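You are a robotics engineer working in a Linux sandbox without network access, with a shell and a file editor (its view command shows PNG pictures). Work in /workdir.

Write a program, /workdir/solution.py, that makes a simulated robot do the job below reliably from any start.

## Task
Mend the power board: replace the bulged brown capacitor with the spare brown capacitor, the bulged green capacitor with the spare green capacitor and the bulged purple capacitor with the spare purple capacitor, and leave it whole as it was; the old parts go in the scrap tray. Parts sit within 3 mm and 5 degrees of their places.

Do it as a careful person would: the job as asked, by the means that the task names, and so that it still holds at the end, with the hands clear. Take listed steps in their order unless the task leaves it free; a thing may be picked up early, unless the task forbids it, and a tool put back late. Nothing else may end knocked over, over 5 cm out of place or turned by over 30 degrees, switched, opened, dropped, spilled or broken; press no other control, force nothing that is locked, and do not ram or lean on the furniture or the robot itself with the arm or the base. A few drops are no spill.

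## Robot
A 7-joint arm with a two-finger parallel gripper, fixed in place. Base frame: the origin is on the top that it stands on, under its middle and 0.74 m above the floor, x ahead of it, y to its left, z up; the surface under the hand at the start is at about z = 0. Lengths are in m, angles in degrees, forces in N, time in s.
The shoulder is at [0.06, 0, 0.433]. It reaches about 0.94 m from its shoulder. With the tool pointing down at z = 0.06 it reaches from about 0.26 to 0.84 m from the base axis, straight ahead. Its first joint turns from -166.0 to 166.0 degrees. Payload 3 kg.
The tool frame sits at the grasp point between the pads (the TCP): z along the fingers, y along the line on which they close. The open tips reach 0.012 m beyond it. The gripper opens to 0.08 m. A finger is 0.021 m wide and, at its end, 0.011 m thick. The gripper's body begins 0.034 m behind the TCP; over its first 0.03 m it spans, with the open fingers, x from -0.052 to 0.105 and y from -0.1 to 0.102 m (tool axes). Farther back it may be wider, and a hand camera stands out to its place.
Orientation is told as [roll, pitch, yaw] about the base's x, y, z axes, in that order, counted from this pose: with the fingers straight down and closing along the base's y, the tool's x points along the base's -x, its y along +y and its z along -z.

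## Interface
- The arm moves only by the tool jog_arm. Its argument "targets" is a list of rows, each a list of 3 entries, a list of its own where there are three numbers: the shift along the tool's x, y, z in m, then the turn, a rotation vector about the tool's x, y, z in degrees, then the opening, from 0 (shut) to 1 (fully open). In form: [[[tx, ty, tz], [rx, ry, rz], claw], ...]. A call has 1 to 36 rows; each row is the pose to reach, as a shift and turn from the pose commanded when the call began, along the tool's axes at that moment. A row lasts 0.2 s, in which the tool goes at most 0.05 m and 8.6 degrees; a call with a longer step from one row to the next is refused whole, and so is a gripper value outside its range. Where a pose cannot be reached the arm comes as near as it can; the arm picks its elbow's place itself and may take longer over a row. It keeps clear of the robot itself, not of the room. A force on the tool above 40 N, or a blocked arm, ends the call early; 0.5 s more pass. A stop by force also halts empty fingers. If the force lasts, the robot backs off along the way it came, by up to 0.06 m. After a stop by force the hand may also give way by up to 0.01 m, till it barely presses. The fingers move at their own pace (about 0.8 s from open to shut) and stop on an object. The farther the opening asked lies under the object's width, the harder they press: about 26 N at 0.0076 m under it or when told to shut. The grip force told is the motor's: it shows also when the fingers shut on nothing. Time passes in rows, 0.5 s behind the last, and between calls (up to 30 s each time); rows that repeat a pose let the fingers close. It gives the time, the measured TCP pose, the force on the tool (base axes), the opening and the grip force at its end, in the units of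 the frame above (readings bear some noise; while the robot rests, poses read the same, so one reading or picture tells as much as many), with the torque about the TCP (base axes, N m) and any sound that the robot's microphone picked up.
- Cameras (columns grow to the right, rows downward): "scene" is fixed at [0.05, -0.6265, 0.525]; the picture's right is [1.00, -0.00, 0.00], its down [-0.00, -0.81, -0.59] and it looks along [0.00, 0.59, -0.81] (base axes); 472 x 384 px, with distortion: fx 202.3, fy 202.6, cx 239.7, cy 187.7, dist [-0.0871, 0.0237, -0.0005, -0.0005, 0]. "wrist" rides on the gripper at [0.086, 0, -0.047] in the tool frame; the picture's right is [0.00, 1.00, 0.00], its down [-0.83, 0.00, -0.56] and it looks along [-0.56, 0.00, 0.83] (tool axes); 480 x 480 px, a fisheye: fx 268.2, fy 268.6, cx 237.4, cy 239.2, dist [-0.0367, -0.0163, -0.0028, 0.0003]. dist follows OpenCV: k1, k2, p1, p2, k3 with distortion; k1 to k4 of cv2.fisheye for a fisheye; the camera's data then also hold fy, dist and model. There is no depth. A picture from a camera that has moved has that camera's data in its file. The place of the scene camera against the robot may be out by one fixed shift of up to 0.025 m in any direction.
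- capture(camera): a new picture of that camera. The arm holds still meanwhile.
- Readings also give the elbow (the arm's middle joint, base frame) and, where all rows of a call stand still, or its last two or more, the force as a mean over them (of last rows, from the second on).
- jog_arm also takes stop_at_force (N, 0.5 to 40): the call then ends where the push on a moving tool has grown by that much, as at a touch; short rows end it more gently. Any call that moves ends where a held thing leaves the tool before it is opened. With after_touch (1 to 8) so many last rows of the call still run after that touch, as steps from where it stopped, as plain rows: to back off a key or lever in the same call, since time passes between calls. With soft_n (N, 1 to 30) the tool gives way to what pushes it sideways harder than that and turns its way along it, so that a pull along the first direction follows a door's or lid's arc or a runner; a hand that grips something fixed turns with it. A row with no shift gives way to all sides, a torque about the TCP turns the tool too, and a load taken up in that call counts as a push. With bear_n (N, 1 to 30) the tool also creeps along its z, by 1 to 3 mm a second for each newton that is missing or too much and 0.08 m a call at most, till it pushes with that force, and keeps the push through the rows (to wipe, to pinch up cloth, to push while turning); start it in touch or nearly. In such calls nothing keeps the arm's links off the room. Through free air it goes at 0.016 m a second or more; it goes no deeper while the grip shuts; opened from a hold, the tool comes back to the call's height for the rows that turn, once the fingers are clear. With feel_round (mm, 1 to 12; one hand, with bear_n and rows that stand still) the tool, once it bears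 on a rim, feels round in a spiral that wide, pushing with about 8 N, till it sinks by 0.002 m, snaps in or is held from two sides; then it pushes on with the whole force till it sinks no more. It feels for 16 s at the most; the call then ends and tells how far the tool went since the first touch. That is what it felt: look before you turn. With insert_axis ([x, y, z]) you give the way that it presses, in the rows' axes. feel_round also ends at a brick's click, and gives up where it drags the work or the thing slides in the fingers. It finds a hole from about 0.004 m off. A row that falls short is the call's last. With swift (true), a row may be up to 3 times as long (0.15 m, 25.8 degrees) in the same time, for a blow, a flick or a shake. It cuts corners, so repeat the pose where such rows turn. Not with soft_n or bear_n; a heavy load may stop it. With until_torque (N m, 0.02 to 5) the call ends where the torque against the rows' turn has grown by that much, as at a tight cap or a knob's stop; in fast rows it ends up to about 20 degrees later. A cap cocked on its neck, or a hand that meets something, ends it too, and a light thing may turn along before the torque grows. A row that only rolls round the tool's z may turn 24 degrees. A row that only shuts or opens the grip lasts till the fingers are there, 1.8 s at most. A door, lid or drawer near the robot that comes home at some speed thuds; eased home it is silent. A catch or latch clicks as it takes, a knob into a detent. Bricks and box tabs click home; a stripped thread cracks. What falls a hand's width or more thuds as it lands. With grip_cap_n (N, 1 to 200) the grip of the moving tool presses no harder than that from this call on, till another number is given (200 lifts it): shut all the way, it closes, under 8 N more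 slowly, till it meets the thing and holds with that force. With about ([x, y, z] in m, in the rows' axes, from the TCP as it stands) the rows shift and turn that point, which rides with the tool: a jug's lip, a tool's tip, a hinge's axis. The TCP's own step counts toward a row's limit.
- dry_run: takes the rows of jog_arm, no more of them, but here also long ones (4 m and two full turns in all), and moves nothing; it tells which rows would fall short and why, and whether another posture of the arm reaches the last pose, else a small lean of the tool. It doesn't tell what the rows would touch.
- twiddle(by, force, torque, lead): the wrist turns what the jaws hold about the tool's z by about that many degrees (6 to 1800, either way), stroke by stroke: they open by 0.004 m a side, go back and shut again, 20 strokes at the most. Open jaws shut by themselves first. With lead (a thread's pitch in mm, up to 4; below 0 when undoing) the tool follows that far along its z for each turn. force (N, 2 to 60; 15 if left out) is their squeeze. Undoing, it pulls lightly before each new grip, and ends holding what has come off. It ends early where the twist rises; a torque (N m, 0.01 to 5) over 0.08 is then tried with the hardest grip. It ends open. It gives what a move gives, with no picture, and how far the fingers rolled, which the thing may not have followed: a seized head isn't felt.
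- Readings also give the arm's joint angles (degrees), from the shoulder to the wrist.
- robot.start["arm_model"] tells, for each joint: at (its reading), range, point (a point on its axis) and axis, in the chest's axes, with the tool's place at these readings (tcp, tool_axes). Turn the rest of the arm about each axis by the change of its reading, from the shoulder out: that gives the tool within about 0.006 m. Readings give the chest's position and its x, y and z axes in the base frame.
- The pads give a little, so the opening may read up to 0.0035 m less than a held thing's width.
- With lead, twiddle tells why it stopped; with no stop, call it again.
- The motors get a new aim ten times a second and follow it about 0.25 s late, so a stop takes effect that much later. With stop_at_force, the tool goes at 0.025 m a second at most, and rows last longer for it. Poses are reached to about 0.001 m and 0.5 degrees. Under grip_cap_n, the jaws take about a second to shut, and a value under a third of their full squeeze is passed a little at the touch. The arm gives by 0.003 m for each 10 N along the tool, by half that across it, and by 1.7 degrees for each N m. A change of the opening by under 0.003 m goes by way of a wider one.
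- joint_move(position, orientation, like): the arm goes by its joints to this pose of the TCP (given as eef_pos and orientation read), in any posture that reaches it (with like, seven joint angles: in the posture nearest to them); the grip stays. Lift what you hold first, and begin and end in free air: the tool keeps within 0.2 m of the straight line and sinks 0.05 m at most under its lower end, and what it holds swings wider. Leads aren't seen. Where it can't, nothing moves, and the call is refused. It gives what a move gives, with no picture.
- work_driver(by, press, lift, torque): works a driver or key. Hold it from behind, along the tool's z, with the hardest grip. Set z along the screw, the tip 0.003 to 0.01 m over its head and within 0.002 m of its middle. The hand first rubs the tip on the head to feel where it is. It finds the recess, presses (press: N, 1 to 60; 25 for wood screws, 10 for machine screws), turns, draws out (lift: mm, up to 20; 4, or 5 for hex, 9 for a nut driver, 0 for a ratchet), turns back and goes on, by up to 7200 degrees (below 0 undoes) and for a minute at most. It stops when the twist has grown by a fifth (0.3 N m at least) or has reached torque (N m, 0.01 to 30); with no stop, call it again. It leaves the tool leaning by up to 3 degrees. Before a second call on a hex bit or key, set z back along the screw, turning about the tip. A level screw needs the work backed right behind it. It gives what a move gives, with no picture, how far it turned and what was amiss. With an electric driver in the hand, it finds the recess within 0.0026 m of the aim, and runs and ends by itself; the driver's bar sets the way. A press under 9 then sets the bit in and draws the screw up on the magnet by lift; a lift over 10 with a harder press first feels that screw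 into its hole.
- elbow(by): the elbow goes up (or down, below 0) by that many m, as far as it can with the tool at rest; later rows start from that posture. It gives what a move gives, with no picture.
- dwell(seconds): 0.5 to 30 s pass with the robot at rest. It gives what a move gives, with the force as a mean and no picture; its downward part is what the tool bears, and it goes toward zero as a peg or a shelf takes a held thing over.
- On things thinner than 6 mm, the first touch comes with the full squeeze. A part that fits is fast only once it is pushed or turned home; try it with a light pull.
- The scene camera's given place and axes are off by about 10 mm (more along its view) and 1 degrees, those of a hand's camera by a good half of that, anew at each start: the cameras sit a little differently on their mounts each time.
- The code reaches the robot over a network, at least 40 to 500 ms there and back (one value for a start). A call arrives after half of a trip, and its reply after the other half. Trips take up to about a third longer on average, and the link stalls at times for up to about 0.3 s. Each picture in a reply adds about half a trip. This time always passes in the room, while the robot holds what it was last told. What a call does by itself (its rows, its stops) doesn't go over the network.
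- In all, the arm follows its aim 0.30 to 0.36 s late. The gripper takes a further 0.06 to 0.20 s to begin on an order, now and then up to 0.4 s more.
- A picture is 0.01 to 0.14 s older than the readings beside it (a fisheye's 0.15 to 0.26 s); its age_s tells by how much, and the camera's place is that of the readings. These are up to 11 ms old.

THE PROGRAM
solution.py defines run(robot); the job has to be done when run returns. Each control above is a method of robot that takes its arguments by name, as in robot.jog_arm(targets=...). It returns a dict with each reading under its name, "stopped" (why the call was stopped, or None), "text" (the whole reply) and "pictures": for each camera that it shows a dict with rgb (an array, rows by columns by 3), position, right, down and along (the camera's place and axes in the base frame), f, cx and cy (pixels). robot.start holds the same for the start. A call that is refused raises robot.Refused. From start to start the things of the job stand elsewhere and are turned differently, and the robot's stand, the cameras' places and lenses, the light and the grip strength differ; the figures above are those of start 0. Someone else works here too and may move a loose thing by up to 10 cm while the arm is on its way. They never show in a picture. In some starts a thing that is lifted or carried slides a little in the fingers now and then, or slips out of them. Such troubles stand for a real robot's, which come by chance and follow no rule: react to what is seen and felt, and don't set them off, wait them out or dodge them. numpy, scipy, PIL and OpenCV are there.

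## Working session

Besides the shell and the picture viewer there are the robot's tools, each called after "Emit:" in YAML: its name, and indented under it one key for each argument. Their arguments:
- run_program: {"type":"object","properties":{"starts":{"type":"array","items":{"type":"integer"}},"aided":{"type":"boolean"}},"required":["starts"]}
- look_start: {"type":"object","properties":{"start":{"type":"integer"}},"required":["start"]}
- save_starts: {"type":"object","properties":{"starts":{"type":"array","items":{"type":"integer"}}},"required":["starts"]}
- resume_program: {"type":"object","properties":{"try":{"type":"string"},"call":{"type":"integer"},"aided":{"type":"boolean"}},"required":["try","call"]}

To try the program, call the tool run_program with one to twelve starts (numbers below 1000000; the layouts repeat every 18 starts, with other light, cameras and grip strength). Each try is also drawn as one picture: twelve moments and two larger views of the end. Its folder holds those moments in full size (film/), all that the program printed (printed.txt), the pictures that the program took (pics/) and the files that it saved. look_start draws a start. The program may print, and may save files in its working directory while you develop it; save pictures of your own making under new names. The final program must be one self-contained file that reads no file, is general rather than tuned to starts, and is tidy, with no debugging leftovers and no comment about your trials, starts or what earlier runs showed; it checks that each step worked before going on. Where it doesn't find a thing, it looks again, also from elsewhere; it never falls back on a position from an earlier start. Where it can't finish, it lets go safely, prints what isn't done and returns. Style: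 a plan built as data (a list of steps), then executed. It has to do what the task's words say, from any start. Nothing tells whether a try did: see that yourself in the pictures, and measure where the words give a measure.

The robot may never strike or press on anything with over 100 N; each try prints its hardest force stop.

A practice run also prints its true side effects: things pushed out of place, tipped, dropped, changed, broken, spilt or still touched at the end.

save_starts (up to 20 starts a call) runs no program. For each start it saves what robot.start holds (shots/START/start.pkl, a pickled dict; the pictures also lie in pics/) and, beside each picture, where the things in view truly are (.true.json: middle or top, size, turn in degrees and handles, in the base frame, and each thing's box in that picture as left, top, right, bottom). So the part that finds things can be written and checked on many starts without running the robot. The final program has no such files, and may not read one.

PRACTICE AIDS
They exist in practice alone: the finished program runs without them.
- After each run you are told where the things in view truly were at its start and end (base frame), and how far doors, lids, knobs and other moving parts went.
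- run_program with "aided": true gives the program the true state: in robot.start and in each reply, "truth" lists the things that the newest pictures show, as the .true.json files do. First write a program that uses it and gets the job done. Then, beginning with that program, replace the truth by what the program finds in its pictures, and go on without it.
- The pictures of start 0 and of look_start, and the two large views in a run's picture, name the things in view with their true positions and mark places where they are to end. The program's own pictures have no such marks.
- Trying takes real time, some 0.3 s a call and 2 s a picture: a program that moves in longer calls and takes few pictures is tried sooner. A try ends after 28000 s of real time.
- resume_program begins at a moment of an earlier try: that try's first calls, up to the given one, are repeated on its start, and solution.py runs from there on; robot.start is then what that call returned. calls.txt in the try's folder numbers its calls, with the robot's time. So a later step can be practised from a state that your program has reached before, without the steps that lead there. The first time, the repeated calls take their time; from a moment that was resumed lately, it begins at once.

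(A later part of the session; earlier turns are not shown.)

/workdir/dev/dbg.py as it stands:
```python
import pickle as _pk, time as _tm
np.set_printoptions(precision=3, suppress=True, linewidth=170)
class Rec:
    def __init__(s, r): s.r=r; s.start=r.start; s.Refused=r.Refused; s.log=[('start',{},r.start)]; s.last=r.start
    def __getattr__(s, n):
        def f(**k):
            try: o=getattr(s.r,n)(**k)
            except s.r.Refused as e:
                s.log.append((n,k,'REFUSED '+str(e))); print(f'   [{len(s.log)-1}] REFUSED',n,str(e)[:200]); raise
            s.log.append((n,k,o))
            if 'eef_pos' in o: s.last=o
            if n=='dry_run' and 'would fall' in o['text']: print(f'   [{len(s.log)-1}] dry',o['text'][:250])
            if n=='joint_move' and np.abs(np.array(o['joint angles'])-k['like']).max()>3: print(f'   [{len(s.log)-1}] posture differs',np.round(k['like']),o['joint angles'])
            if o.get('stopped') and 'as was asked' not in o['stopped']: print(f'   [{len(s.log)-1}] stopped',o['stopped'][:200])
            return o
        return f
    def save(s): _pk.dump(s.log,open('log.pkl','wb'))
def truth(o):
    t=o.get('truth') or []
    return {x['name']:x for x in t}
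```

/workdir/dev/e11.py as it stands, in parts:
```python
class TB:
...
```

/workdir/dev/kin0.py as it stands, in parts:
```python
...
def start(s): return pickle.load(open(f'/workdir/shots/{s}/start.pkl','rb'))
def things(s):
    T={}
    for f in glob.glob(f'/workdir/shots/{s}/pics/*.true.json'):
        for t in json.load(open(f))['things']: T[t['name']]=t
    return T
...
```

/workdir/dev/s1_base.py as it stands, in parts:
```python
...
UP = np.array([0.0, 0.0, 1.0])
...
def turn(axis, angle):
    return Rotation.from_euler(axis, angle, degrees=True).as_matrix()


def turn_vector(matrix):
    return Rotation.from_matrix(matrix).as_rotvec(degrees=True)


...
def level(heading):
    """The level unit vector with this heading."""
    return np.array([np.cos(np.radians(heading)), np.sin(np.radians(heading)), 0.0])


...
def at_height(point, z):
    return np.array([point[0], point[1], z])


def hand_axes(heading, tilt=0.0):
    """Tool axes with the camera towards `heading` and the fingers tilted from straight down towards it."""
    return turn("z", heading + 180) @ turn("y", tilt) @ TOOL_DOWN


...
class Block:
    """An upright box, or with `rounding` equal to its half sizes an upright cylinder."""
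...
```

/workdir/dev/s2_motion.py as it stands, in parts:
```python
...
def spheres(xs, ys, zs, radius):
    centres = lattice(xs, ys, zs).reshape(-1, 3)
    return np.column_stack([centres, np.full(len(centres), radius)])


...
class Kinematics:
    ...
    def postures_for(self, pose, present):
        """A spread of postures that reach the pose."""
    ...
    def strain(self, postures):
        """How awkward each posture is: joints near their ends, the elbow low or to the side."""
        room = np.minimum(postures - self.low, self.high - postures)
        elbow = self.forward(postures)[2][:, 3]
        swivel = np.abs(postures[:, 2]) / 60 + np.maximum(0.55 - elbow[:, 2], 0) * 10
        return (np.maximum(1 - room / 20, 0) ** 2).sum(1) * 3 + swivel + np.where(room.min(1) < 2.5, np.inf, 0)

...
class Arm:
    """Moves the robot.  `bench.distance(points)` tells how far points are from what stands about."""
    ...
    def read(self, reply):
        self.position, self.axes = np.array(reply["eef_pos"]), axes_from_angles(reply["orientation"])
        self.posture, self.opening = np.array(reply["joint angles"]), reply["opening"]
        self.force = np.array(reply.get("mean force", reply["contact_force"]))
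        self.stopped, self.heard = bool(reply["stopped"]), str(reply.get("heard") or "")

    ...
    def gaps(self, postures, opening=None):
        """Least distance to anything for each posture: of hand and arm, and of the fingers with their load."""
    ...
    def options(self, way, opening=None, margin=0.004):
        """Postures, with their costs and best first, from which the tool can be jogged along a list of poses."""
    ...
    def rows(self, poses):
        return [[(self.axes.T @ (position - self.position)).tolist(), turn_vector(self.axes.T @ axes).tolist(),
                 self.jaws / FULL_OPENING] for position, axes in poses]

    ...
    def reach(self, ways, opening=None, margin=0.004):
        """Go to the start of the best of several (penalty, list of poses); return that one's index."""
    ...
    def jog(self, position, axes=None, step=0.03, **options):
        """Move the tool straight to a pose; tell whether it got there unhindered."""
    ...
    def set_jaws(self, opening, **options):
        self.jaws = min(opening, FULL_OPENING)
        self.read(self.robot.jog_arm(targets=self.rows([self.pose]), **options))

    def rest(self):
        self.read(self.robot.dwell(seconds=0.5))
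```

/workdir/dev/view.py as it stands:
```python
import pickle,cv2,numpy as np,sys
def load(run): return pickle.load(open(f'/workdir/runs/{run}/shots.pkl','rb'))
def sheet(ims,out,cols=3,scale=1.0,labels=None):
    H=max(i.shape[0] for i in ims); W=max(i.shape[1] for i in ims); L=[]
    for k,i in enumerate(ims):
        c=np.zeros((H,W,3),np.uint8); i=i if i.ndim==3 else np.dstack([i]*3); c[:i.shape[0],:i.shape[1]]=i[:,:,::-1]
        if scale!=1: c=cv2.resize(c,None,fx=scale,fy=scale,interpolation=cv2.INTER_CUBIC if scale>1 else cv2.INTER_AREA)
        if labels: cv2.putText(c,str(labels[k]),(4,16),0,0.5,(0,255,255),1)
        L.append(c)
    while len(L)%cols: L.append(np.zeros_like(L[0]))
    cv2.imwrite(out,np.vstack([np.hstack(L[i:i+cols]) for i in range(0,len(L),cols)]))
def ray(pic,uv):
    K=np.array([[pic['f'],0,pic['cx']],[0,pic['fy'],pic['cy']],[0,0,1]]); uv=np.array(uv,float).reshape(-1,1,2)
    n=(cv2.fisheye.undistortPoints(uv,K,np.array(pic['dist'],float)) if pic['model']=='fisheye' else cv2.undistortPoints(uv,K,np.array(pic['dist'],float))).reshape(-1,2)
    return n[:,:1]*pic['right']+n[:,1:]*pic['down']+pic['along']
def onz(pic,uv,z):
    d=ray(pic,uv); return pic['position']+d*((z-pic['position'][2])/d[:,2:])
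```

```bash
cd /workdir/dev; cat > t.py <<'E'
exec(open('s1_base.py').read()+open('s2_motion.py').read()+open('dbg.py').read()+open('e11.py').read())
import kin0
class F: pass
r=F(); r.start=kin0.start(4); T=kin0.things(4); e=-0.213
a=Arm(r,TB(T,e,0)); a.opening=0.025
for x in (0.3,0.4,0.5,0.62,0.7,0.8):
    q=np.array([x,e+0.022,0.0155]); q2=q+[0,-0.012,0]; R=hand_axes(90)
    w=[(at_height(q,0.06),R),(q,R),(at_height(q,0.02),R),(at_height(q2,0.02),hand_axes(90,45)),(at_height(q2,0.02),hand_axes(90,90)),(at_height(q2,0.0115),hand_axes(90,90))]
    Q=a.kinematics.postures_for(w[-1],a.posture); st=a.kinematics.strain(Q) if len(Q) else []; 
    print(x,len(Q),[(st[k].round(2),Q[k].round(),a.gaps(Q[k:k+1])[0].round(3)) for k in np.argsort(st)[:3]])
    op=a.options(w,margin=-1); print('   ',len(op),[(c.round(2),q.round()) for c,q in op[:2]])
    op=a.options(w,margin=0.002); print('   ',len(op))
E
python3 t.py | sed 's/np.float64//g; s/array//g'
```

```text
0.3 19 [((0.88), ([-61.,  70.,   1., 100.,  29.,  98.,   5.]), ([0.022])), ((0.9), ([-58.,  70.,  -2., 100.,  32.,  99.,   3.]), ([0.022])), ((0.91), ([-64.,  70.,   3., 101.,  27.,  97.,   7.]), ([0.022]))]
    25 [((4.58), ([-47.,  33.,  16., 161.,  34., -15.,  23.])), ((4.66), ([-25.,  34.,   2., 146., 111.,  -1., -45.]))]
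    0
0.4 20 [((1.13), ([-51.,  74.,  -1.,  88.,  40., 104.,  11.]), ([0.022])), ((1.16), ([-54.,  74.,   3.,  88.,  37., 102.,  13.]), ([0.022])), ((1.21), ([-57.,  75.,   6.,  88.,  35., 101.,  14.]), ([0.022]))]
    19 [((4.53), ([-13.,  34.,  -5., 145.,  60.,   3.,  13.])), ((4.56), ([-18.,  34.,  -1., 146.,  53.,   1.,  19.]))]
    0
0.5 15 [((1.75), ([-42.,  83.,  -4.,  69.,  52., 112.,  19.]), ([0.022])), ((1.76), ([-42.,  83.,  -5.,  69.,  53., 112.,  19.]), ([0.022])), ((1.87), ([-39.,  83.,  -8.,  68.,  56., 114.,  18.]), ([0.022]))]
    17 [((2.28), ([  6.,  41., -21., 131.,  54.,  17.,  27.])), ((2.29), ([  0.,  40., -16., 131.,  47.,  14.,  32.]))]
    17
0.62 0 []
    0 []
    0
0.7 0 []
    0 []
    0
0.8 0 []
    0 []
    0
```

```bash
cd /workdir/dev; cat > tb.py <<'E'
class TB:
    def __init__(s,T,edge,th):
        b=T['dead power board']; l=T.get('repair leaflet') or dict(centre=turn('z',th)@np.array([0.478,edge+0.49,0]),yaw=th)
        s.B=[Block(turn('z',th)@np.array([0.5,edge+0.4,0]),th,(1.0,0.4),0.0),Block(np.array(b['centre']),b['yaw'],(0.112,0.082),0.062)]
        for k in range(6): s.B.append(Block(np.array(l['centre'])+level(l['yaw']+90)*(k*0.016),l['yaw'],(0.21,0.097-k*0.016),(k+1)*0.0442))
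    def distance(s,P): return np.min([b.distance(P) for b in s.B],0)
def run(robot):
    robot=Rec(robot)
    try: go(robot)
    finally: robot.save()
def tools(robot,a):
    def rep(tag,n=None,goal=None):
        x=truth(robot.last).get(n); o=robot.last
        print(f'[{len(robot.log)-1}] t{o["t"]}',tag,(a.position*1000).round(1),o['orientation'],'F',a.force,'op',a.opening,a.heard,'STOP' if a.stopped else '',(x['centre'],x['yaw'],x['tilt']) if x else '',a.posture.round().astype(int), '' if goal is None else f'err {((a.position-goal[0])*1000).round(1)} {turn_vector(a.axes@goal[1].T).round(1)}')
    def shot(): robot.capture(camera='wrist')
    return rep,shot
E
cat > e11.py <<'E'
def go(robot):
    T=truth(robot.start); e=-0.213
    a=Arm(robot,TB(T,e,0)); rep,shot=tools(robot,a)
    a.jog(a.position+0.1*UP); a.set_jaws(0.03)
    by=T['dead power board']['yaw']; o=np.array(T['bulged brown capacitor']['centre'])
    ways=[(0,[(at_height(o,0.1),hand_axes(h)),(at_height(o,0.058),hand_axes(h))]) for h in by+np.arange(0,360,45)]
    w=ways[a.reach(ways)][1]; rep('hover',goal=w[0]); shot()
    a.jog(*w[1],step=0.01,stop_at_force=5); rep('down',goal=w[1]); a.set_jaws(0); rep('grip','bulged brown capacitor')
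    a.jog(a.position+0.045*UP,step=0.008); rep('pull','bulged brown capacitor'); shot()
    t=np.array(T['scrap']['top']); ways=[(0,[(at_height(t,0.1),hand_axes(h)),(at_height(t,0.03),hand_axes(h))]) for h in np.arange(0,360,90)]
    a.load=spheres([0],[0],[0.025],0.01)
    w=ways[a.reach(ways)][1]; rep('tray',goal=w[0]); a.jog(*w[1],step=0.01,stop_at_force=3); a.set_jaws(0.03); a.load=a.load[:0]; a.jog(*w[0])
    n='spare brown capacitor'; s=T[n]; c=np.array(s['centre']); d=s['yaw']-90; g=c-level(d)*0.003; R=hand_axes(d)
    w=[(at_height(g,0.06),R),(at_height(g,0.0155),R)]; a.reach([(0,w)]); rep('over',goal=w[0]); shot(); a.jog(*w[1],step=0.01,stop_at_force=5); a.set_jaws(0); rep('grip',n,w[1]); a.jog(*w[0])
    q=np.array([0.40,e+0.006+0.016,0.0155]); R=hand_axes(90); q2=q+[0,-0.012,0]
    q[0]=0.497; q2[0]=0.497
    w=[(at_height(q,0.06),R),(q,R)]
    a.reach([(0,w)],margin=0.002); rep('edge',goal=w[0]); a.jog(*w[1],step=0.01,stop_at_force=3); a.set_jaws(0.025); rep('laid',n,w[1]); a.jog(*w[0]); shot()
    H=hand_axes(90,90); w=[(at_height(q2,0.05),H),(at_height(q2,0.0115),H)]
    a.reach([(0,w)],margin=0.002); rep('level',n,w[0]); shot(); robot.capture(camera='scene')
    a.jog(at_height(q2,0.006),H,step=0.004,stop_at_force=3); rep('touch',n); a.rest(); rep('touch',n)
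    a.jog(a.position+0.002*UP); rep('up',n); shot(); a.set_jaws(0); rep('grip',n); shot()
    a.jog(a.position+0.04*UP); shot(); a.reach([(0,[(np.array([0.47,-0.1,0.1]),hand_axes(90))])]); rep('upright',n); shot()
E
cat s1_base.py s2_motion.py dbg.py tb.py e11.py > ../solution.py
```

```text
(no output)
```

Emit:
run_program:
  starts: [4]
  aided: true

```text
start 4: the program crashed; ended at 34 s after 18 calls; force stops 0; side effects: none; picture: runs/015_start4/film.png
truly, at the start (base frame, m): dead power board middle [0.304, -0.046, 0.031], turned 8.0 degrees; spare brown capacitor middle [0.464, 0.087, 0.009], turned -92.0 degrees; spare green capacitor middle [0.538, -0.181, 0.008], turned -151.0 degrees; spare purple capacitor middle [0.458, -0.186, 0.006], turned 157.0 degrees; bulged brown capacitor middle [0.279, -0.085, 0.045], turned 8.0 degrees; bulged green capacitor middle [0.349, -0.038, 0.041], turned 8.0 degrees; bulged purple capacitor middle [0.388, -0.071, 0.039], turned 8.0 degrees; scrap top [0.569, 0.054, 0.004], turned -1.0 degrees; repair leaflet middle [0.478, 0.262, 0.133], turned 8.0 degrees; scrap tray middle [0.569, 0.054, 0.014], turned -1.0 degrees; dust blower middle [0.735, 0.213, 0.059], turned 180.0 degrees; dusting brush middle [0.73, 0.283, 0.065], turned 180.0 degrees; spares tray middle [0.603, -0.078, 0.007], turned 4.0 degrees; swab tube middle [0.805, 0.213, 0.047], turned 0.0 degrees; screen spray middle [0.8, 0.283, 0.062], turned 0.0 degrees; orange plug middle [0.216, 0.228, 0.009], turned 0.0 degrees
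truly, at the end (base frame, m): dead power board middle [0.304, -0.046, 0.031], turned 8.0 degrees; spare brown capacitor middle [0.464, 0.087, 0.009], turned -92.0 degrees; spare green capacitor middle [0.538, -0.181, 0.008], turned -151.0 degrees; spare purple capacitor middle [0.458, -0.186, 0.006], turned 157.0 degrees; bulged brown capacitor middle [0.577, 0.038, 0.013], turned -130.0 degrees; bulged green capacitor middle [0.349, -0.038, 0.041], turned 8.0 degrees; bulged purple capacitor middle [0.388, -0.071, 0.039], turned 8.0 degrees; scrap top [0.569, 0.054, 0.004], turned -1.0 degrees; scrap tray middle [0.569, 0.054, 0.014], turned -1.0 degrees; spares tray middle [0.603, -0.078, 0.007], turned 4.0 degrees; repair leaflet middle [0.478, 0.262, 0.133], turned 8.0 degrees; dust blower middle [0.735, 0.213, 0.059], turned 180.0 degrees; swab tube middle [0.805, 0.213, 0.047], turned 0.0 degrees; screen spray middle [0.8, 0.283, 0.062], turned 0.0 degrees; yellow screen cloth middle [0.949, -0.049, 0.019]; orange plug middle [0.216, 0.228, 0.009], turned 0.0 degrees
   [3] posture differs [  3.   9.   1. 145.  67.  26. -45.] [7.0, 9.0, -3.2, 144.7, 68.4, 25.9, -45.8]
   [4] posture differs [  -8.   23.    2.  156.  135.   -1. -104.] [-3.7, 23.1, -0.9, 157.0, 131.1, 0.3, -98.6]
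[5] t9.6 hover [278.5 -84.9 100.2] [0.0, -0.2, -37.0] F [0.1 0.1 0.4] op 0.0302    [ -4  23  -1 157 131   0 -99] err [-0.5  0.1  0.2] [-0.1 -0.2 -0. ]
[7] t12.9 down [279.4 -85.2  57.9] [0.0, -0.1, -36.9] F [-0.7 -0.4 -0.2] op 0.0302    [   5   33   -9  152  137    7 -103] err [ 0.4 -0.2 -0.1] [-0.1 -0.1  0.1]
[8] t14.8 grip [279.3 -85.3  57.8] [0.0, -0.1, -37.0] F [-0.21 -0.28  0.27] op 0.0168   ([0.279, -0.085, 0.045], 8.0, 1) [   5   33   -9  152  137    7 -103] 
[9] t16.9 pull [279.3 -84.3 102.6] [0.0, -0.1, -36.9] F [0.2 0.  0. ] op 0.0168 pop  ([0.279, -0.084, 0.09], 8.0, 0) [ -3  22  -1 158 128   0 -95] 
   [14] posture differs [   6.   33.   -0.  132.    0.   16. -174.] [4.1, 32.7, 1.5, 131.5, -3.0, 15.8, -171.5]
[15] t26.8 tray [569.4  54.1 100.6] [0.0, 0.1, 179.7] F [-0.1  0.1 -0.3] op 0.0167    [   4   33    2  132   -3   16 -172] err [0.4 0.1 0.6] [-0.  -0.1 -0.3]
Traceback (most recent call last):
  File "solution.py", line 375, in run
    try: go(robot)
         ~~^^^^^^^
  File "solution.py", line 396, in go
    w=[(at_height(g,0.06),R),(at_height(g,0.0155),R)]; a.reach([(0,w)]); rep('over',goal=w[0]); shot(); a.jog(*w[1],step=0.01,stop_at_force=5); a.set_jaws(0); rep('grip',n,w[1]); a.jog(*w[0])
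                                                       ~~~~~~~^^^^^^^^^
  File "solution.py", line 328, in reach
    raise Setback("the arm finds no clear way there")
<run_path>.Setback: the arm finds no clear way there
```

```bash
cd /workdir/dev; sed -i "s/(at_height(g,0.0155),R)\]; a.reach(\[(0,w)\])/(at_height(g,0.0155),R)]; a.reach([(0,w)],margin=-0.03)/" e11.py; cat s1_base.py s2_motion.py dbg.py tb.py e11.py > ../solution.py
```

```text
(no output)
```

Emit:
resume_program:
  try: "015_start4"
  call: 0
  aided: true

```text
refused: call: 1 to 18 in that try
```

Emit:
run_program:
  starts: [4]
  aided: true

```text
start 4: the program ran to its end; ended at 84 s after 52 calls; force stops 0; side effects: rc new brown is still touched; picture: runs/016_start4/film.png
truly, at the start (base frame, m): dead power board middle [0.304, -0.046, 0.031], turned 8.0 degrees; spare brown capacitor middle [0.464, 0.087, 0.009], turned -92.0 degrees; spare green capacitor middle [0.538, -0.181, 0.008], turned -151.0 degrees; spare purple capacitor middle [0.458, -0.186, 0.006], turned 157.0 degrees; bulged brown capacitor middle [0.279, -0.085, 0.045], turned 8.0 degrees; bulged green capacitor middle [0.349, -0.038, 0.041], turned 8.0 degrees; bulged purple capacitor middle [0.388, -0.071, 0.039], turned 8.0 degrees; scrap top [0.569, 0.054, 0.004], turned -1.0 degrees; repair leaflet middle [0.478, 0.262, 0.133], turned 8.0 degrees; scrap tray middle [0.569, 0.054, 0.014], turned -1.0 degrees; dust blower middle [0.735, 0.213, 0.059], turned 180.0 degrees; dusting brush middle [0.73, 0.283, 0.065], turned 180.0 degrees; spares tray middle [0.603, -0.078, 0.007], turned 4.0 degrees; swab tube middle [0.805, 0.213, 0.047], turned 0.0 degrees; screen spray middle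 [0.8, 0.283, 0.062], turned 0.0 degrees; orange plug middle [0.216, 0.228, 0.009], turned 0.0 degrees
truly, at the end (base frame, m): dead power board middle [0.304, -0.046, 0.031], turned 8.0 degrees; spare brown capacitor middle [0.47, -0.104, 0.083], turned -176.0 degrees; spare green capacitor middle [0.538, -0.181, 0.008], turned -151.0 degrees; spare purple capacitor middle [0.458, -0.186, 0.006], turned 157.0 degrees; bulged brown capacitor middle [0.574, 0.039, 0.013], turned -133.0 degrees; bulged green capacitor middle [0.349, -0.038, 0.041], turned 8.0 degrees; bulged purple capacitor middle [0.388, -0.071, 0.039], turned 8.0 degrees; scrap top [0.57, 0.054, 0.004], turned -1.0 degrees; spares tray middle [0.603, -0.078, 0.007], turned 4.0 degrees; scrap tray middle [0.57, 0.054, 0.014], turned -1.0 degrees; repair leaflet middle [0.478, 0.263, 0.133], turned 7.0 degrees; orange plug middle [0.216, 0.228, 0.009], turned 0.0 degrees
.3, 0.1, -37.2] F [-0.7 -0.4 -0.3] op 0.0302    [   4   33   -9  152  137    7 -103] err [-0.4  0.   0.5] [-0.2  0.3 -0.2]
[8] t14.8 grip [278.4 -84.9  58.4] [-0.3, 0.1, -37.2] F [0.15 0.24 0.12] op 0.0169   ([0.279, -0.085, 0.045], 8.0, 1) [   4   33   -9  152  137    7 -103] 
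[9] t17.0 pull [278.8 -84.8 103. ] [-0.3, 0.1, -37.2] F [-0.2  0.  -1. ] op 0.0169 pop  ([0.279, -0.085, 0.09], 8.0, 1) [ -4  22   0 157 129   0 -96] 
   [13] posture differs [   6.   29.   -0.  130.    0.   21. -174.] [3.9, 29.4, 1.8, 130.3, -3.2, 20.3, -171.4]
   [14] posture differs [   6.   33.   -0.  132.    0.   16. -174.] [3.9, 32.8, 1.6, 131.6, -4.0, 15.5, -170.6]
[15] t26.8 tray [569.1  54.3 100. ] [0.2, 0.2, 179.7] F [ 0.6 -0.4 -0.3] op 0.0169    [   4   33    2  132   -4   16 -171] err [0.1 0.3 0. ] [-0.2 -0.2 -0.3]
[22] t41.6 over [466.8  86.7  60. ] [-0.1, 0.2, -2.2] F [-0.2 -0.1  0.6] op 0.0297    [ 24  34  -4 143  41   4 -18] err [-0.2 -0.2  0. ] [-0.1  0.2 -0.2]
[25] t46.3 grip [467.3  87.3  15.9] [0.7, 0.1, -2.1] F [ 0.75 -1.23  2.44] op 0.0164   ([0.463, 0.088, 0.009], -92.0, 90) [ 16  43   3 139  42  -2 -21] err [0.3 0.4 0.4] [ 0.7  0.1 -0.1]
[28] t50.7 edge [ 496.9 -191.1   59.7] [-0.2, -0.1, -90.0] F [ 1.2 -0.4 -0.7] op 0.0164    [-14  37  -6 135  21   9  50] err [-0.1 -0.1 -0.3] [-0.1  0.2 -0. ]
[30] t56.0 laid [ 497.1 -190.6   15.7] [0.2, 0.1, -90.0] F [-0.13  0.18  0.  ] op 0.0243   ([0.497, -0.187, 0.009], 180.0, 90) [-17  45  -2 131  22   5  49] err [0.1 0.4 0.2] [ 0.1 -0.2 -0. ]
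[37] t65.2 level [ 497.4 -203.4   50.1] [135.4, 89.7, 45.4] F [-0.4  0.9 -0.2] op 0.0243   ([0.497, -0.187, 0.009], 180.0, 90) [-48  75   4  77  45 108  22] err [ 0.4 -0.4  0.1] [ 0.2 -0.2  0. ]
[40] t69.6 touch [ 496.7 -203.2   11.3] [-59.3, 89.6, -149.3] F [ 0.5 -0.1 -0.5] op 0.0243  STOP ([0.497, -0.187, 0.009], 180.0, 90) [-48  82   4  70  45 107  22] 
[41] t70.8 touch [ 496.7 -203.2   11.4] [-60.1, 89.6, -150.1] F [ 0.13 -0.17 -0.02] op 0.0243   ([0.497, -0.187, 0.009], 180.0, 90) [-48  82   4  70  45 107  22] 
[42] t72.0 up [ 496.8 -203.    13.4] [-62.4, 89.6, -152.4] F [-0.6  0.1  0.2] op 0.0243   ([0.497, -0.187, 0.009], 180.0, 90) [-48  82   4  71  45 107  22] 
[44] t73.9 grip [ 496.9 -203.1   13.4] [-59.3, 89.6, -149.3] F [0.07 0.13 0.27] op 0.0167   ([0.497, -0.187, 0.01], 180.0, 90) [-48  82   4  71  45 107  22] 
[51] t83.6 upright [ 470.4 -100.2  100. ] [0.1, -0.2, -90.2] F [ 0.7  0.2 -0.7] op 0.0167   ([0.471, -0.104, 0.083], -176.0, 0) [-13  26  -1 148   1   6  76]
```

```bash
cd /workdir/dev; cat >> view.py <<'E'
def log(run):
    import glob
    return pickle.load(open(glob.glob(f'/workdir/runs/{run}*/log.pkl')[0],'rb'))
def pics(run,cam=None):
    return [(i,p['rgb']) for i,(n,k,o) in enumerate(log(run)) if n=='capture' for c,p in o['pictures'].items() if cam in (None,c)]
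E
python3 - <<'E'
from view import *
P=pics('016')[3:]
ims=[p for i,p in P]; ims.append(cv2.resize(P[-1][1][290:410,180:300],None,fx=4,fy=4,interpolation=cv2.INTER_CUBIC))
sheet(ims,'../v/a.png',cols=4,scale=1,labels=[i for i,p in P]+['zoom'])
E
```

```text
(no output)
```

View /workdir/v/a.png

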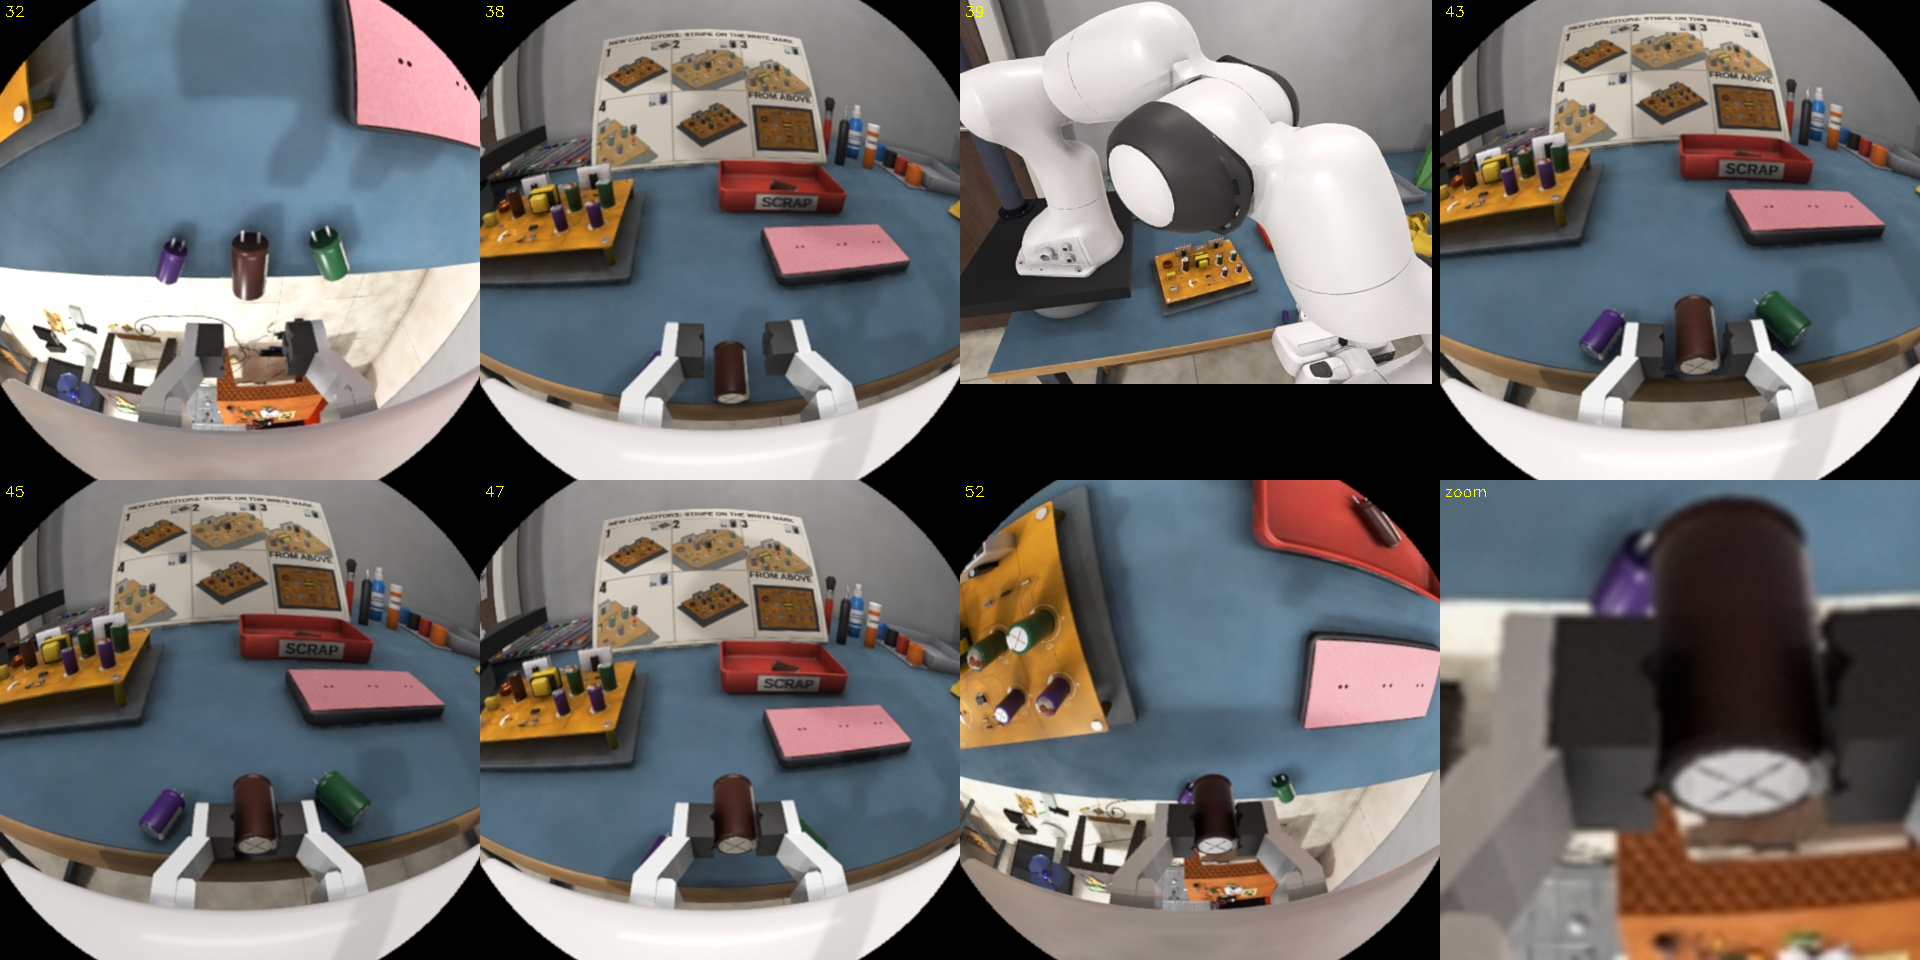

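```bash
cd /workdir/dev; cat > e12.py <<'E'
def go(robot):
    T=truth(robot.start); e=-0.213; n='spare brown capacitor'
    T.setdefault('repair leaflet',dict(centre=[0.478,0.262,0],yaw=8))
    robot.start.setdefault('arm_model',MODEL)
    a=Arm(robot,TB(T,e,0)); rep,shot=tools(robot,a); a.jaws=0
    sock=np.array([0.2790,-0.0853,0]); off=np.array([-0.0040,0,0])
    def pose(z,d=(0,0),dy=0,at=sock,h=-86):
        R=hand_axes(h+dy); return at_height(at+[d[0]/1000,d[1]/1000,0],z)-R@off,R
    a.reach([(0,[pose(0.11),pose(0.06)])],margin=-0.01); rep('hover',n,pose(0.11)); shot()
    a.jog(*pose(0.085)); shot()
    def attempt(d,dy,feel=None,at=sock,h=-86,z=0.06,bear=10):
        a.jog(*pose(z+0.02,d,dy,at,h)); a.jog(*pose(z+0.009,d,dy,at,h),step=0.006); 
        a.jog(*pose(z-0.004,d,dy,at,h),step=0.005,stop_at_force=3 if feel else 8); rep(f'try {d} {dy}',n,pose(z,d,dy,at,h))
        if feel and a.position[2]>z+0.003:
            o=robot.jog_arm(targets=a.rows([a.pose]*3),bear_n=bear,feel_round=feel); a.read(o); rep('  feel',n,pose(z,(0,0),0,at,h)); print('     ',o['stopped'],o['text'][:0],{k:v for k,v in o.items() if 'feel' in k or 'went' in k})
        a.jog(at_height(a.position,z+0.02),step=0.005); rep('  out',n)
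    attempt((0,0),0)
    for dy in (4,-4,7,-7,10,-10): attempt((0,0),dy)
    for d in ((2,0),(0,-2),(-2,2)): attempt(d,0,3)
    attempt((1.5,0),5,3); attempt((0,0),12,3)
    print(truth(robot.last)['dead power board'])
    f=np.array([0.603,-0.078,0])
    a.jog(a.position+0.03*UP); a.reach([(0,[pose(0.09,at=f,h=-90),pose(0.043,at=f,h=-90)])]); shot()
    attempt((0,0),0,None,f,-90,0.043); print(truth(robot.last).get('spares tray'))
    attempt((2,0),0,3,f,-90,0.043); print(truth(robot.last).get('spares tray'))
    a.jog(a.position+0.03*UP); a.reach([(0,[pose(0.09,at=f,h=90),pose(0.043,at=f,h=90)])]); shot()
    attempt((0,0),0,3,f,90,0.043); print(truth(robot.last).get('spares tray'))
E
python3 -c "
import kin0; print('MODEL=',kin0.start(4)['arm_model'])" > model.py; cat s1_base.py s2_motion.py dbg.py model.py tb.py e12.py > ../solution.py; tail -3 ../runs/016_start4/calls.txt | cut -c1-150
```

```text
50 82.3 s joint_move
51 83.6 s joint_move
52 83.9 s capture
```

Emit:
resume_program:
  try: "016_start4"
  call: 51
  aided: true

```text
start 4: the program ran to its end; ended at 248 s after 82 calls; force stops 0; side effects: rc new brown is still touched; picture: runs/017_start4/film.png
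truly, at the start (base frame, m): dead power board middle [0.304, -0.046, 0.031], turned 8.0 degrees; spare brown capacitor middle [0.464, 0.087, 0.009], turned -92.0 degrees; spare green capacitor middle [0.538, -0.181, 0.008], turned -151.0 degrees; spare purple capacitor middle [0.458, -0.186, 0.006], turned 157.0 degrees; bulged brown capacitor middle [0.279, -0.085, 0.045], turned 8.0 degrees; bulged green capacitor middle [0.349, -0.038, 0.041], turned 8.0 degrees; bulged purple capacitor middle [0.388, -0.071, 0.039], turned 8.0 degrees; scrap top [0.569, 0.054, 0.004], turned -1.0 degrees; repair leaflet middle [0.478, 0.262, 0.133], turned 8.0 degrees; scrap tray middle [0.569, 0.054, 0.014], turned -1.0 degrees; dust blower middle [0.735, 0.213, 0.059], turned 180.0 degrees; dusting brush middle [0.73, 0.283, 0.065], turned 180.0 degrees; spares tray middle [0.603, -0.078, 0.007], turned 4.0 degrees; swab tube middle [0.805, 0.213, 0.047], turned 0.0 degrees; screen spray middle [0.8, 0.283, 0.062], turned 0.0 degrees; orange plug middle [0.216, 0.228, 0.009], turned 0.0 degrees
truly, at the end (base frame, m): dead power board middle [0.304, -0.046, 0.031], turned 8.0 degrees; spare brown capacitor middle [0.602, -0.078, 0.046], turned -172.0 degrees; spare green capacitor middle [0.538, -0.181, 0.008], turned -151.0 degrees; spare purple capacitor middle [0.458, -0.186, 0.006], turned 157.0 degrees; bulged brown capacitor middle [0.577, 0.038, 0.013], turned -132.0 degrees; bulged green capacitor middle [0.349, -0.038, 0.041], turned 8.0 degrees; bulged purple capacitor middle [0.388, -0.071, 0.039], turned 8.0 degrees; scrap top [0.57, 0.054, 0.004], turned -1.0 degrees; spares tray middle [0.603, -0.078, 0.007], turned 4.0 degrees; scrap tray middle [0.57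, 0.054, 0.014], turned -1.0 degrees; repair leaflet middle [0.478, 0.263, 0.133], turned 7.0 degrees; yellow screen cloth middle [0.949, -0.049, 0.019]
now the measured one  {'the tool went since the first touch': [-0.0039, 0.0011, -0.0014]}
[54] t189.6   out [277.2 -87.9  79. ] [-1.1, 0.2, 94.0] F [ 0.3  0.5 -0.4] op 0.0169   ([0.277, -0.084, 0.065], 10.0, 4) [ -53   28   12  156 -133    7   -3] 
[57] t193.8 try (0, 0) 12 [280.1 -89.2  63.1] [0.2, -0.3, 105.9] F [ 0.  -0.9  1.8] op 0.0169  STOP ([0.279, -0.086, 0.049], 22.0, 3) [ -48   32    8  153 -134    6  -12] err [-0.  -0.1  3.1] [ 0.2  0.3 -0.1]
[58] t211.3   feel [279.8 -87.3  62.5] [0.2, 0.4, 105.2] F [-0.37 -0.81  7.77] op 0.0169   ([0.279, -0.084, 0.049], 21.0, 2) [ -49   32   10  154 -134    8  -12] err [0.5 2.  2.5] [-0.4  0.1 11.2]
      None  {'the tool went since the first touch': [-0.0003, 0.0017, -0.0003]}
[59] t213.1   out [280.3 -85.1  77.2] [-0.1, -0.2, 106.2] F [-0.5  0.6 -0.6] op 0.0168   ([0.279, -0.081, 0.064], 22.0, 1) [ -47   29    8  155 -132    5  -14] 
{'name': 'dead power board', 'centre': [0.304, -0.046, 0.031], 'size': [0.224, 0.164, 0.062], 'yaw': 8.0, 'tilt': 0, 'foot_top_z': [0.0, 0.062]}
[67] t224.4 try (0, 0) 0 [603.3 -81.9  40.1] [0.1, 0.4, 90.4] F [-0.6  0.4  1.4] op 0.0168   ([0.603, -0.078, 0.026], 7.0, 2) [-10  45   1 120  -5  15 -95] err [ 0.3  0.1 -2.9] [-0.4  0.1  0.4]
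[68] t226.3   out [603.1 -81.6  61.4] [0.1, 0.4, 90.4] F [1.1 0.  0.3] op 0.0168   ([0.603, -0.078, 0.048], 7.0, 2) [-11  42   2 121  -5  17 -95] 
{'name': 'spares tray', 'centre': [0.603, -0.078, 0.007], 'size': [0.14, 0.07, 0.013], 'yaw': 4.0, 'tilt': 0, 'foot_top_z': [0.0, 0.013]}
[71] t230.3 try (2, 0) 0 [605.4 -81.8  45.5] [0.1, -0.1, 89.9] F [ 0.  -0.1  1.1] op 0.0168  STOP ([0.605, -0.078, 0.032], 6.0, 1) [-10  45   1 120  -3  16 -96] err [0.4 0.2 2.5] [ 0.1  0.1 -0.1]
[72] t232.0   out [604.9 -81.9  62.2] [0.1, -0.1, 89.9] F [-0.4 -0.4  0.2] op 0.0168   ([0.605, -0.078, 0.049], 6.0, 1) [-10  42   2 121  -3  17 -96] 
{'name': 'spares tray', 'centre': [0.603, -0.078, 0.007], 'size': [0.14, 0.07, 0.013], 'yaw': 4.0, 'tilt': 0, 'foot_top_z': [0.0, 0.013]}
[81] t246.0 try (0, 0) 0 [602.1 -74.6  42.4] [-0.1, -0.2, -90.1] F [ 0.  -1.2  1.2] op 0.0168  STOP ([0.602, -0.078, 0.026], -172.0, 1) [ -6  45  -1 120   2  15  81] err [-0.9 -0.6 -0.6] [-0.2  0.1 -0.1]
[82] t248.0   out [602.  -74.6  62.6] [-0.1, -0.2, -90.1] F [0.5 0.5 0.3] op 0.0168   ([0.602, -0.078, 0.046], -172.0, 1) [ -6  42  -1 122   2  17  81] 
{'name': 'spares tray', 'centre': [0.603, -0.078, 0.007], 'size': [0.14, 0.07, 0.013], 'yaw': 4.0, 'tilt': 0, 'foot_top_z': [0.0, 0.013]}
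```

```bash
cd /workdir; cut -c1-250 runs/017_start4/printed.txt | head -48 | sed 's/  */ /g'; cd dev; python3 - <<'E'
from view import *
P=pics('017')
ims=[p for i,p in P]+[cv2.resize(p[230:410,150:330],(480,480),interpolation=cv2.INTER_CUBIC) for i,p in P]
sheet(ims,'../v/a.png',cols=4,scale=1)
E
```

```text
 [1] posture differs [-23. 24. -3. 153. -65. 2. 37.] [-19.0, 23.6, -6.3, 153.1, -62.2, 0.1, 35.9]
[3] t86.9 hover [279.2 -89.3 109.6] [0.1, -0.2, 93.8] F [0.1 0.7 0.5] op 0.0168 ([0.279, -0.085, 0.094], 11.0, 0) [ -33 21 -5 157 -128 -3 -3] err [-0.1 -0. -0.4] [ 0.2 0.1 -0.2]
[9] t93.1 try (0, 0) 0 [279.4 -89.9 62.7] [0.2, 0.0, 93.4] F [ 0.3 0.2 -3.4] op 0.0168 STOP ([0.279, -0.085, 0.047], 11.0, 0) [ -46 32 7 153 -136 6 3] err [ 0.1 -0.6 2.7] [-0. 0.2 -0.6]
[10] t94.8 out [278.5 -89.2 81.4] [0.2, 0.0, 93.9] F [-0.2 0.5 0.1] op 0.0168 ([0.278, -0.085, 0.066], 11.0, 0) [ -43 28 4 155 -133 3 0] 
[13] t98.6 try (0, 0) 4 [280.2 -89.5 65.7] [-0.3, 0.2, 97.8] F [-0.1 0.1 0.9] op 0.0168 STOP ([0.28, -0.085, 0.05], 15.0, 1) [ -46 31 7 153 -137 6 0] err [ 0.6 -0.2 5.7] [-0.2 -0.3 -0.2]
[14] t100.1 out [279.4 -88.2 80.2] [0.2, 0.0, 97.9] F [ 0.1 0.8 -0.4] op 0.0168 ([0.279, -0.084, 0.065], 15.0, 0) [ -42 28 4 154 -134 3 -2] 
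[17] t104.7 try (0, 0) -4 [279. -89.6 58.7] [0.3, -0.4, 90.3] F [-0.1 -0.9 0.7] op 0.0168 snap STOP ([0.279, -0.085, 0.043], 8.0, 1) [ -48 33 9 152 -135 7 4] err [ 0. -0.3 -1.3] [0.4 0.3 0.3]
[18] t106.6 out [279.1 -89.6 80.8] [0.3, -0.3, 90.3] F [ 0.2 -0.5 -0.3] op 0.0168 pop ([0.279, -0.085, 0.065], 8.0, 1) [ -45 28 5 155 -131 3 1] 
[21] t110.6 try (0, 0) 7 [279.7 -88.7 66.2] [-0.2, -0.2, 101.0] F [ 0.7 -0.5 0.1] op 0.0168 STOP ([0.279, -0.085, 0.05], 18.0, 2) [ -46 31 7 153 -138 5 -3] err [-0.1 0.5 6.2] [ 0.2 -0.2 -0. ]
[22] t112.2 out [280.4 -89. 79.8] [0.2, 0.0, 101.0] F [ 0.4 0.1 -0.3] op 0.0168 ([0.28, -0.085, 0.064], 18.0, 3) [ -42 28 4 154 -134 3 -5] 
[25] t116.5 try (0, 0) -7 [278.8 -89.2 61.7] [0.0, 0.2, 87.2] F [-0.3 0.1 -6.6] op 0.0168 STOP ([0.279, -0.085, 0.046], 5.0, 2) [ -50 32 10 154 -134 8 6] err [0. 0.1 1.7] [-0.2 0. 0.2]
[26] t118.3 out [278.8 -89.2 82.3] [0.0, 0.2, 87.0] F [ 0.1 0.2 -0.6] op 0.0168 ([0.279, -0.085, 0.066], 5.0, 1) [ -47 27 7 156 -130 5 3] 
[29] t122.7 try (0, 0) 10 [279.9 -89.1 66.3] [-0.3, -0.2, 103.8] F [1. 0. 0.3] op 0.0168 STOP ([0.279, -0.085, 0.05], 21.0, 1) [ -46 31 7 153 -138 5 -6] err [-0.1 0.1 6.3] [ 0.3 -0.2 -0.2]
[30] t124.2 out [280.1 -89.3 79.6] [0.3, 0.1, 104.3] F [-0.1 -0.1 -0.2] op 0.0168 ([0.279, -0.085, 0.064], 22.0, 3) [ -41 28 4 154 -134 3 -8] 
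[33] t128.5 try (0, 0) -10 [278.4 -89.1 63.8] [0.0, 0.2, 84.0] F [ 0.8 -0.7 -2.5] op 0.0168 STOP ([0.279, -0.085, 0.048], 2.0, 2) [ -52 32 11 154 -132 8 6] err [-0.2 0.2 3.8] [-0.2 0. -0. ]
[34] t130.2 out [278.6 -88.9 81.7] [0.0, 0.2, 83.7] F [ 0.7 -0.3 -0.1] op 0.0168 ([0.279, -0.085, 0.066], 2.0, 2) [ -50 27 9 156 -129 6 4] 
[37] t134.4 try (2, 0) 0 [281.3 -89.5 64.6] [-0.1, -0.2, 93.9] F [0.4 0. 0.8] op 0.0168 STOP ([0.281, -0.085, 0.049], 12.0, 1) [ -49 32 9 153 -134 6 -1] err [ 0. -0.2 4.6] [ 0.2 -0.1 -0.1]
 [38] stopped stopped in row 3: it sank and bears again, or is held from two sides; the commanded pose is now the measured one
[38] t143.2 feel [278.3 -91. 58.5] [0.1, -0.1, 90.9] F [-0.15 0.14 6.94] op 0.0169 snap STOP ([0.278, -0.086, 0.043], 8.0, 2) [ -52 33 11 153 -134 8 0] err [-1. -1.7 -1.5] [ 0.1 0.1 -3.1]
 stopped in row 3: it sank and bears again, or is held from two sides; the commanded pose is now the measured one {'the tool went since the first touch': [-0.003, -0.0014, -0.0061]}
[39] t145.1 out [278.2 -90.8 81.1] [0.1, -0.1, 90.9] F [0. 0.2 0.6] op 0.0169 pop ([0.278, -0.086, 0.066], 8.0, 2) [ -48 28 8 156 -130 4 -3] 
[42] t149.1 try (0, -2) 0 [279.3 -91.8 65. ] [0.1, -0.1, 94.2] F [ 0.1 -1.2 -1.2] op 0.0168 STOP ([0.279, -0.087, 0.05], 11.0, 3) [ -50 32 9 154 -133 7 -3] err [ 0. -0.5 5. ] [0.1 0.1 0.2]
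 [43] stopped stopped in row 3: it sank and bears again, or is held from two sides; the commanded pose is now the measured one
[43] t158.6 feel [279.5 -87.9 58.7] [0.2, 0.2, 93.3] F [ 0.1 -1.18 7.19] op 0.0168 snap STOP ([0.279, -0.084, 0.044], 9.0, 4) [ -51 33 11 153 -133 8 -2] err [ 0.2 1.4 -1.3] [-0.2 0.2 -0.7]
 stopped in row 3: it sank and bears again, or is held from two sides; the commanded pose is now the measured one {'the tool went since the first touch': [0.0001, 0.004, -0.0048]}
[44] t160.5 out [279.3 -87.6 80.5] [0.2, 0.1, 93.5] F [-0.6 -0.2 0.1] op 0.0168 pop ([0.279, -0.084, 0.066], 9.0, 4) [ -48 28 8 156 -129 5 -5] 
[47] t164.4 try (-2, 2) 0 [277.6 -87.8 64.5] [0.1, -0.3, 94.0] F [ 0.5 0.1 -0.4] op 0.0168 STOP ([0.277, -0.084, 0.05], 10.0, 4) [ -51 32 10 154 -133 7 -3] err [ 0.3 -0.5 4.5] [0.3 0.1 0. ]
 [48] stopped stopped in row 3: it sank and bears again, or is held from two sides; the commanded pose is now the measured one
[48] t171.3 feel [278.7 -87. 58.5] [0.0, -0.2, 92.5] F [1.59 0.45 7.24] op 0.0169 snap STOP ([0.279, -0.084, 0.044], 9.0, 5) [ -52 33 12 153 -133 8 -1] err [-0.6 2.3 -1.5] [ 0.2 0. -1.5]
 stopped in row 3: it sank and bears again, or is held from two sides; the commanded pose is now the measured one {'the tool went since the first touch': [0.0011, 0.0008, -0.0049]}
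[49] t173.2 out [279.1 -86.9 80.5] [0.0, -0.2, 92.6] F [-0.2 0.5 -0.6] op 0.0169 pop ([0.279, -0.084, 0.066], 9.0, 5) [ -49 28 9 156 -129 5 -4] 
[52] t177.2 try (1.5, 0) 5 [281. -89.1 63.6] [0.1, 0.1, 99.1] F [0.2 1.6 1. ] op 0.0169 STOP ([0.281, -0.086, 0.049], 15.0, 6) [ -49 32 9 153 -133 7 -7] err [-0.1 0.2 3.6] [-0.1 0.1 0.1]
 [53] stopped stopped in row 3: it sank and bears again, or is held from two sides; the commanded pose is now the measured one
[53] t187.9 feel [277.1 -88.1 62.1] [-1.1, 0.3, 93.9] F [0.58 0.58 7.62] op 0.0169 STOP ([0.277, -0.084, 0.048], 10.0, 4) [ -55 32 14 154 -136 10 -1] err [-2.2 1.2 2.1] [-0.2 -1.1 -0.1]
 stopped in row 3: it sank and bears again, or is held from two sides; the commanded pose is now the measured one {'the tool went since the first touch': [-0.0039, 0.0011, -0.0014]}
[54] t189.6 out [277.2 -87.9 79. ] [-1.1, 0.2, 94.0] F [ 0.3 0.5 -0.4] op 0.0169 ([0.277, -0.084, 0.065], 10.0, 4) [ -53 28 12 156 -133 7 -3] 
[57] t193.8 try (0, 0) 12 [280.1 -89.2 63.1] [0.2, -0.3, 105.9] F [ 0. -0.9 1.8] op 0.0169 STOP ([0.279, -0.086, 0.049], 22.0, 3) [ -48 32 8 153 -134 6 -12] err [-0. -0.1 3.1] [ 0.2 0.3 -0.1]
[58] t211.3 feel [279.8 -87.3 62.5] [0.2, 0.4, 105.2] F [-0.37 -0.81 7.77] op 0.0169 ([0.279, -0.084, 0.049], 21.0, 2) [ -49 32 10 154 -134 8 -12] err [0.5 2. 2.5] [-0.4 0.1 11.2]
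 None {'the tool went since the first touch': [-0.0003, 0.0017, -0.0003]}
[59] t213.1 out [280.3 -85.1 77.2] [-0.1, -0.2, 106.2] F [-0.5 0.6 -0.6] op 0.0168 ([0.279, -0.081, 0.064], 22.0, 1) [ -47 29 8 155 -132 5 -14] 
{'name': 'dead power board', 'centre': [0.304, -0.046, 0.031], 'size': [0.224, 0.164, 0.062], 'yaw': 8.0, 'tilt': 0, 'foot_top_z': [0.0, 0.062]}
[67] t224.4 try (0, 0) 0 [603.3 -81.9 40.1] [0.1, 0.4, 90.4] F [-0.6 0.4 1.4] op 0.0168 ([0.603, -0.078, 0.026], 7.0, 2) [-10 45 1 120 -5 15 -95] err [ 0.3 0.1 -2.9] [-0.4 0.1 0.4]
[68] t226.3 out [603.1 -81.6 61.4] [0.1, 0.4, 90.4] F [1.1 0. 0.3] op 0.0168 ([0.603, -0.078, 0.048], 7.0, 2) [-11 42 2 121 -5 17 -95] 
{'name': 'spares tray', 'centre': [0.603, -0.078, 0.007], 'size': [0.14, 0.07, 0.013], 'yaw': 4.0, 'tilt': 0, 'foot_top_z': [0.0, 0.013]}
[71] t230.3 try (2, 0) 0 [605.4 -81.8 45.5] [0.1, -0.1, 89.9] F [ 0. -0.1 1.1] op 0.0168 STOP ([0.605, -0.078, 0.032], 6.0, 1) [-10 45 1 120 -3 16 -96] err [0.4 0.2 2.5] [ 0.1 0.1 -0.1]
[72] t232.0 out [604.9 -81.9 62.2] [0.1, -0.1, 89.9] F [-0.4 -0.4 0.2] op 0.0168 ([0.605, -0.078, 0.049], 6.0, 1) [-10 42 2 121 -3 17 -96] 
{'name': 'spares tray', 'centre': [0.603, -0.078, 0.007], 'size': [0.14, 0.07, 0.013], 'yaw': 4.0, 'tilt': 0, 'foot_top_z': [0.0, 0.013]}
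[81] t246.0 try (0, 0) 0 [602.1 -74.6 42.4] [-0.1, -0.2, -90.1] F [ 0. -1.2 1.2] op 0.0168 STOP ([0.602, -0.078, 0.026], -172.0, 1) [ -6 45 -1 120 2 15 81] err [-0.9 -0.6 -0.6] [-0.2 0.1 -0.1]
```

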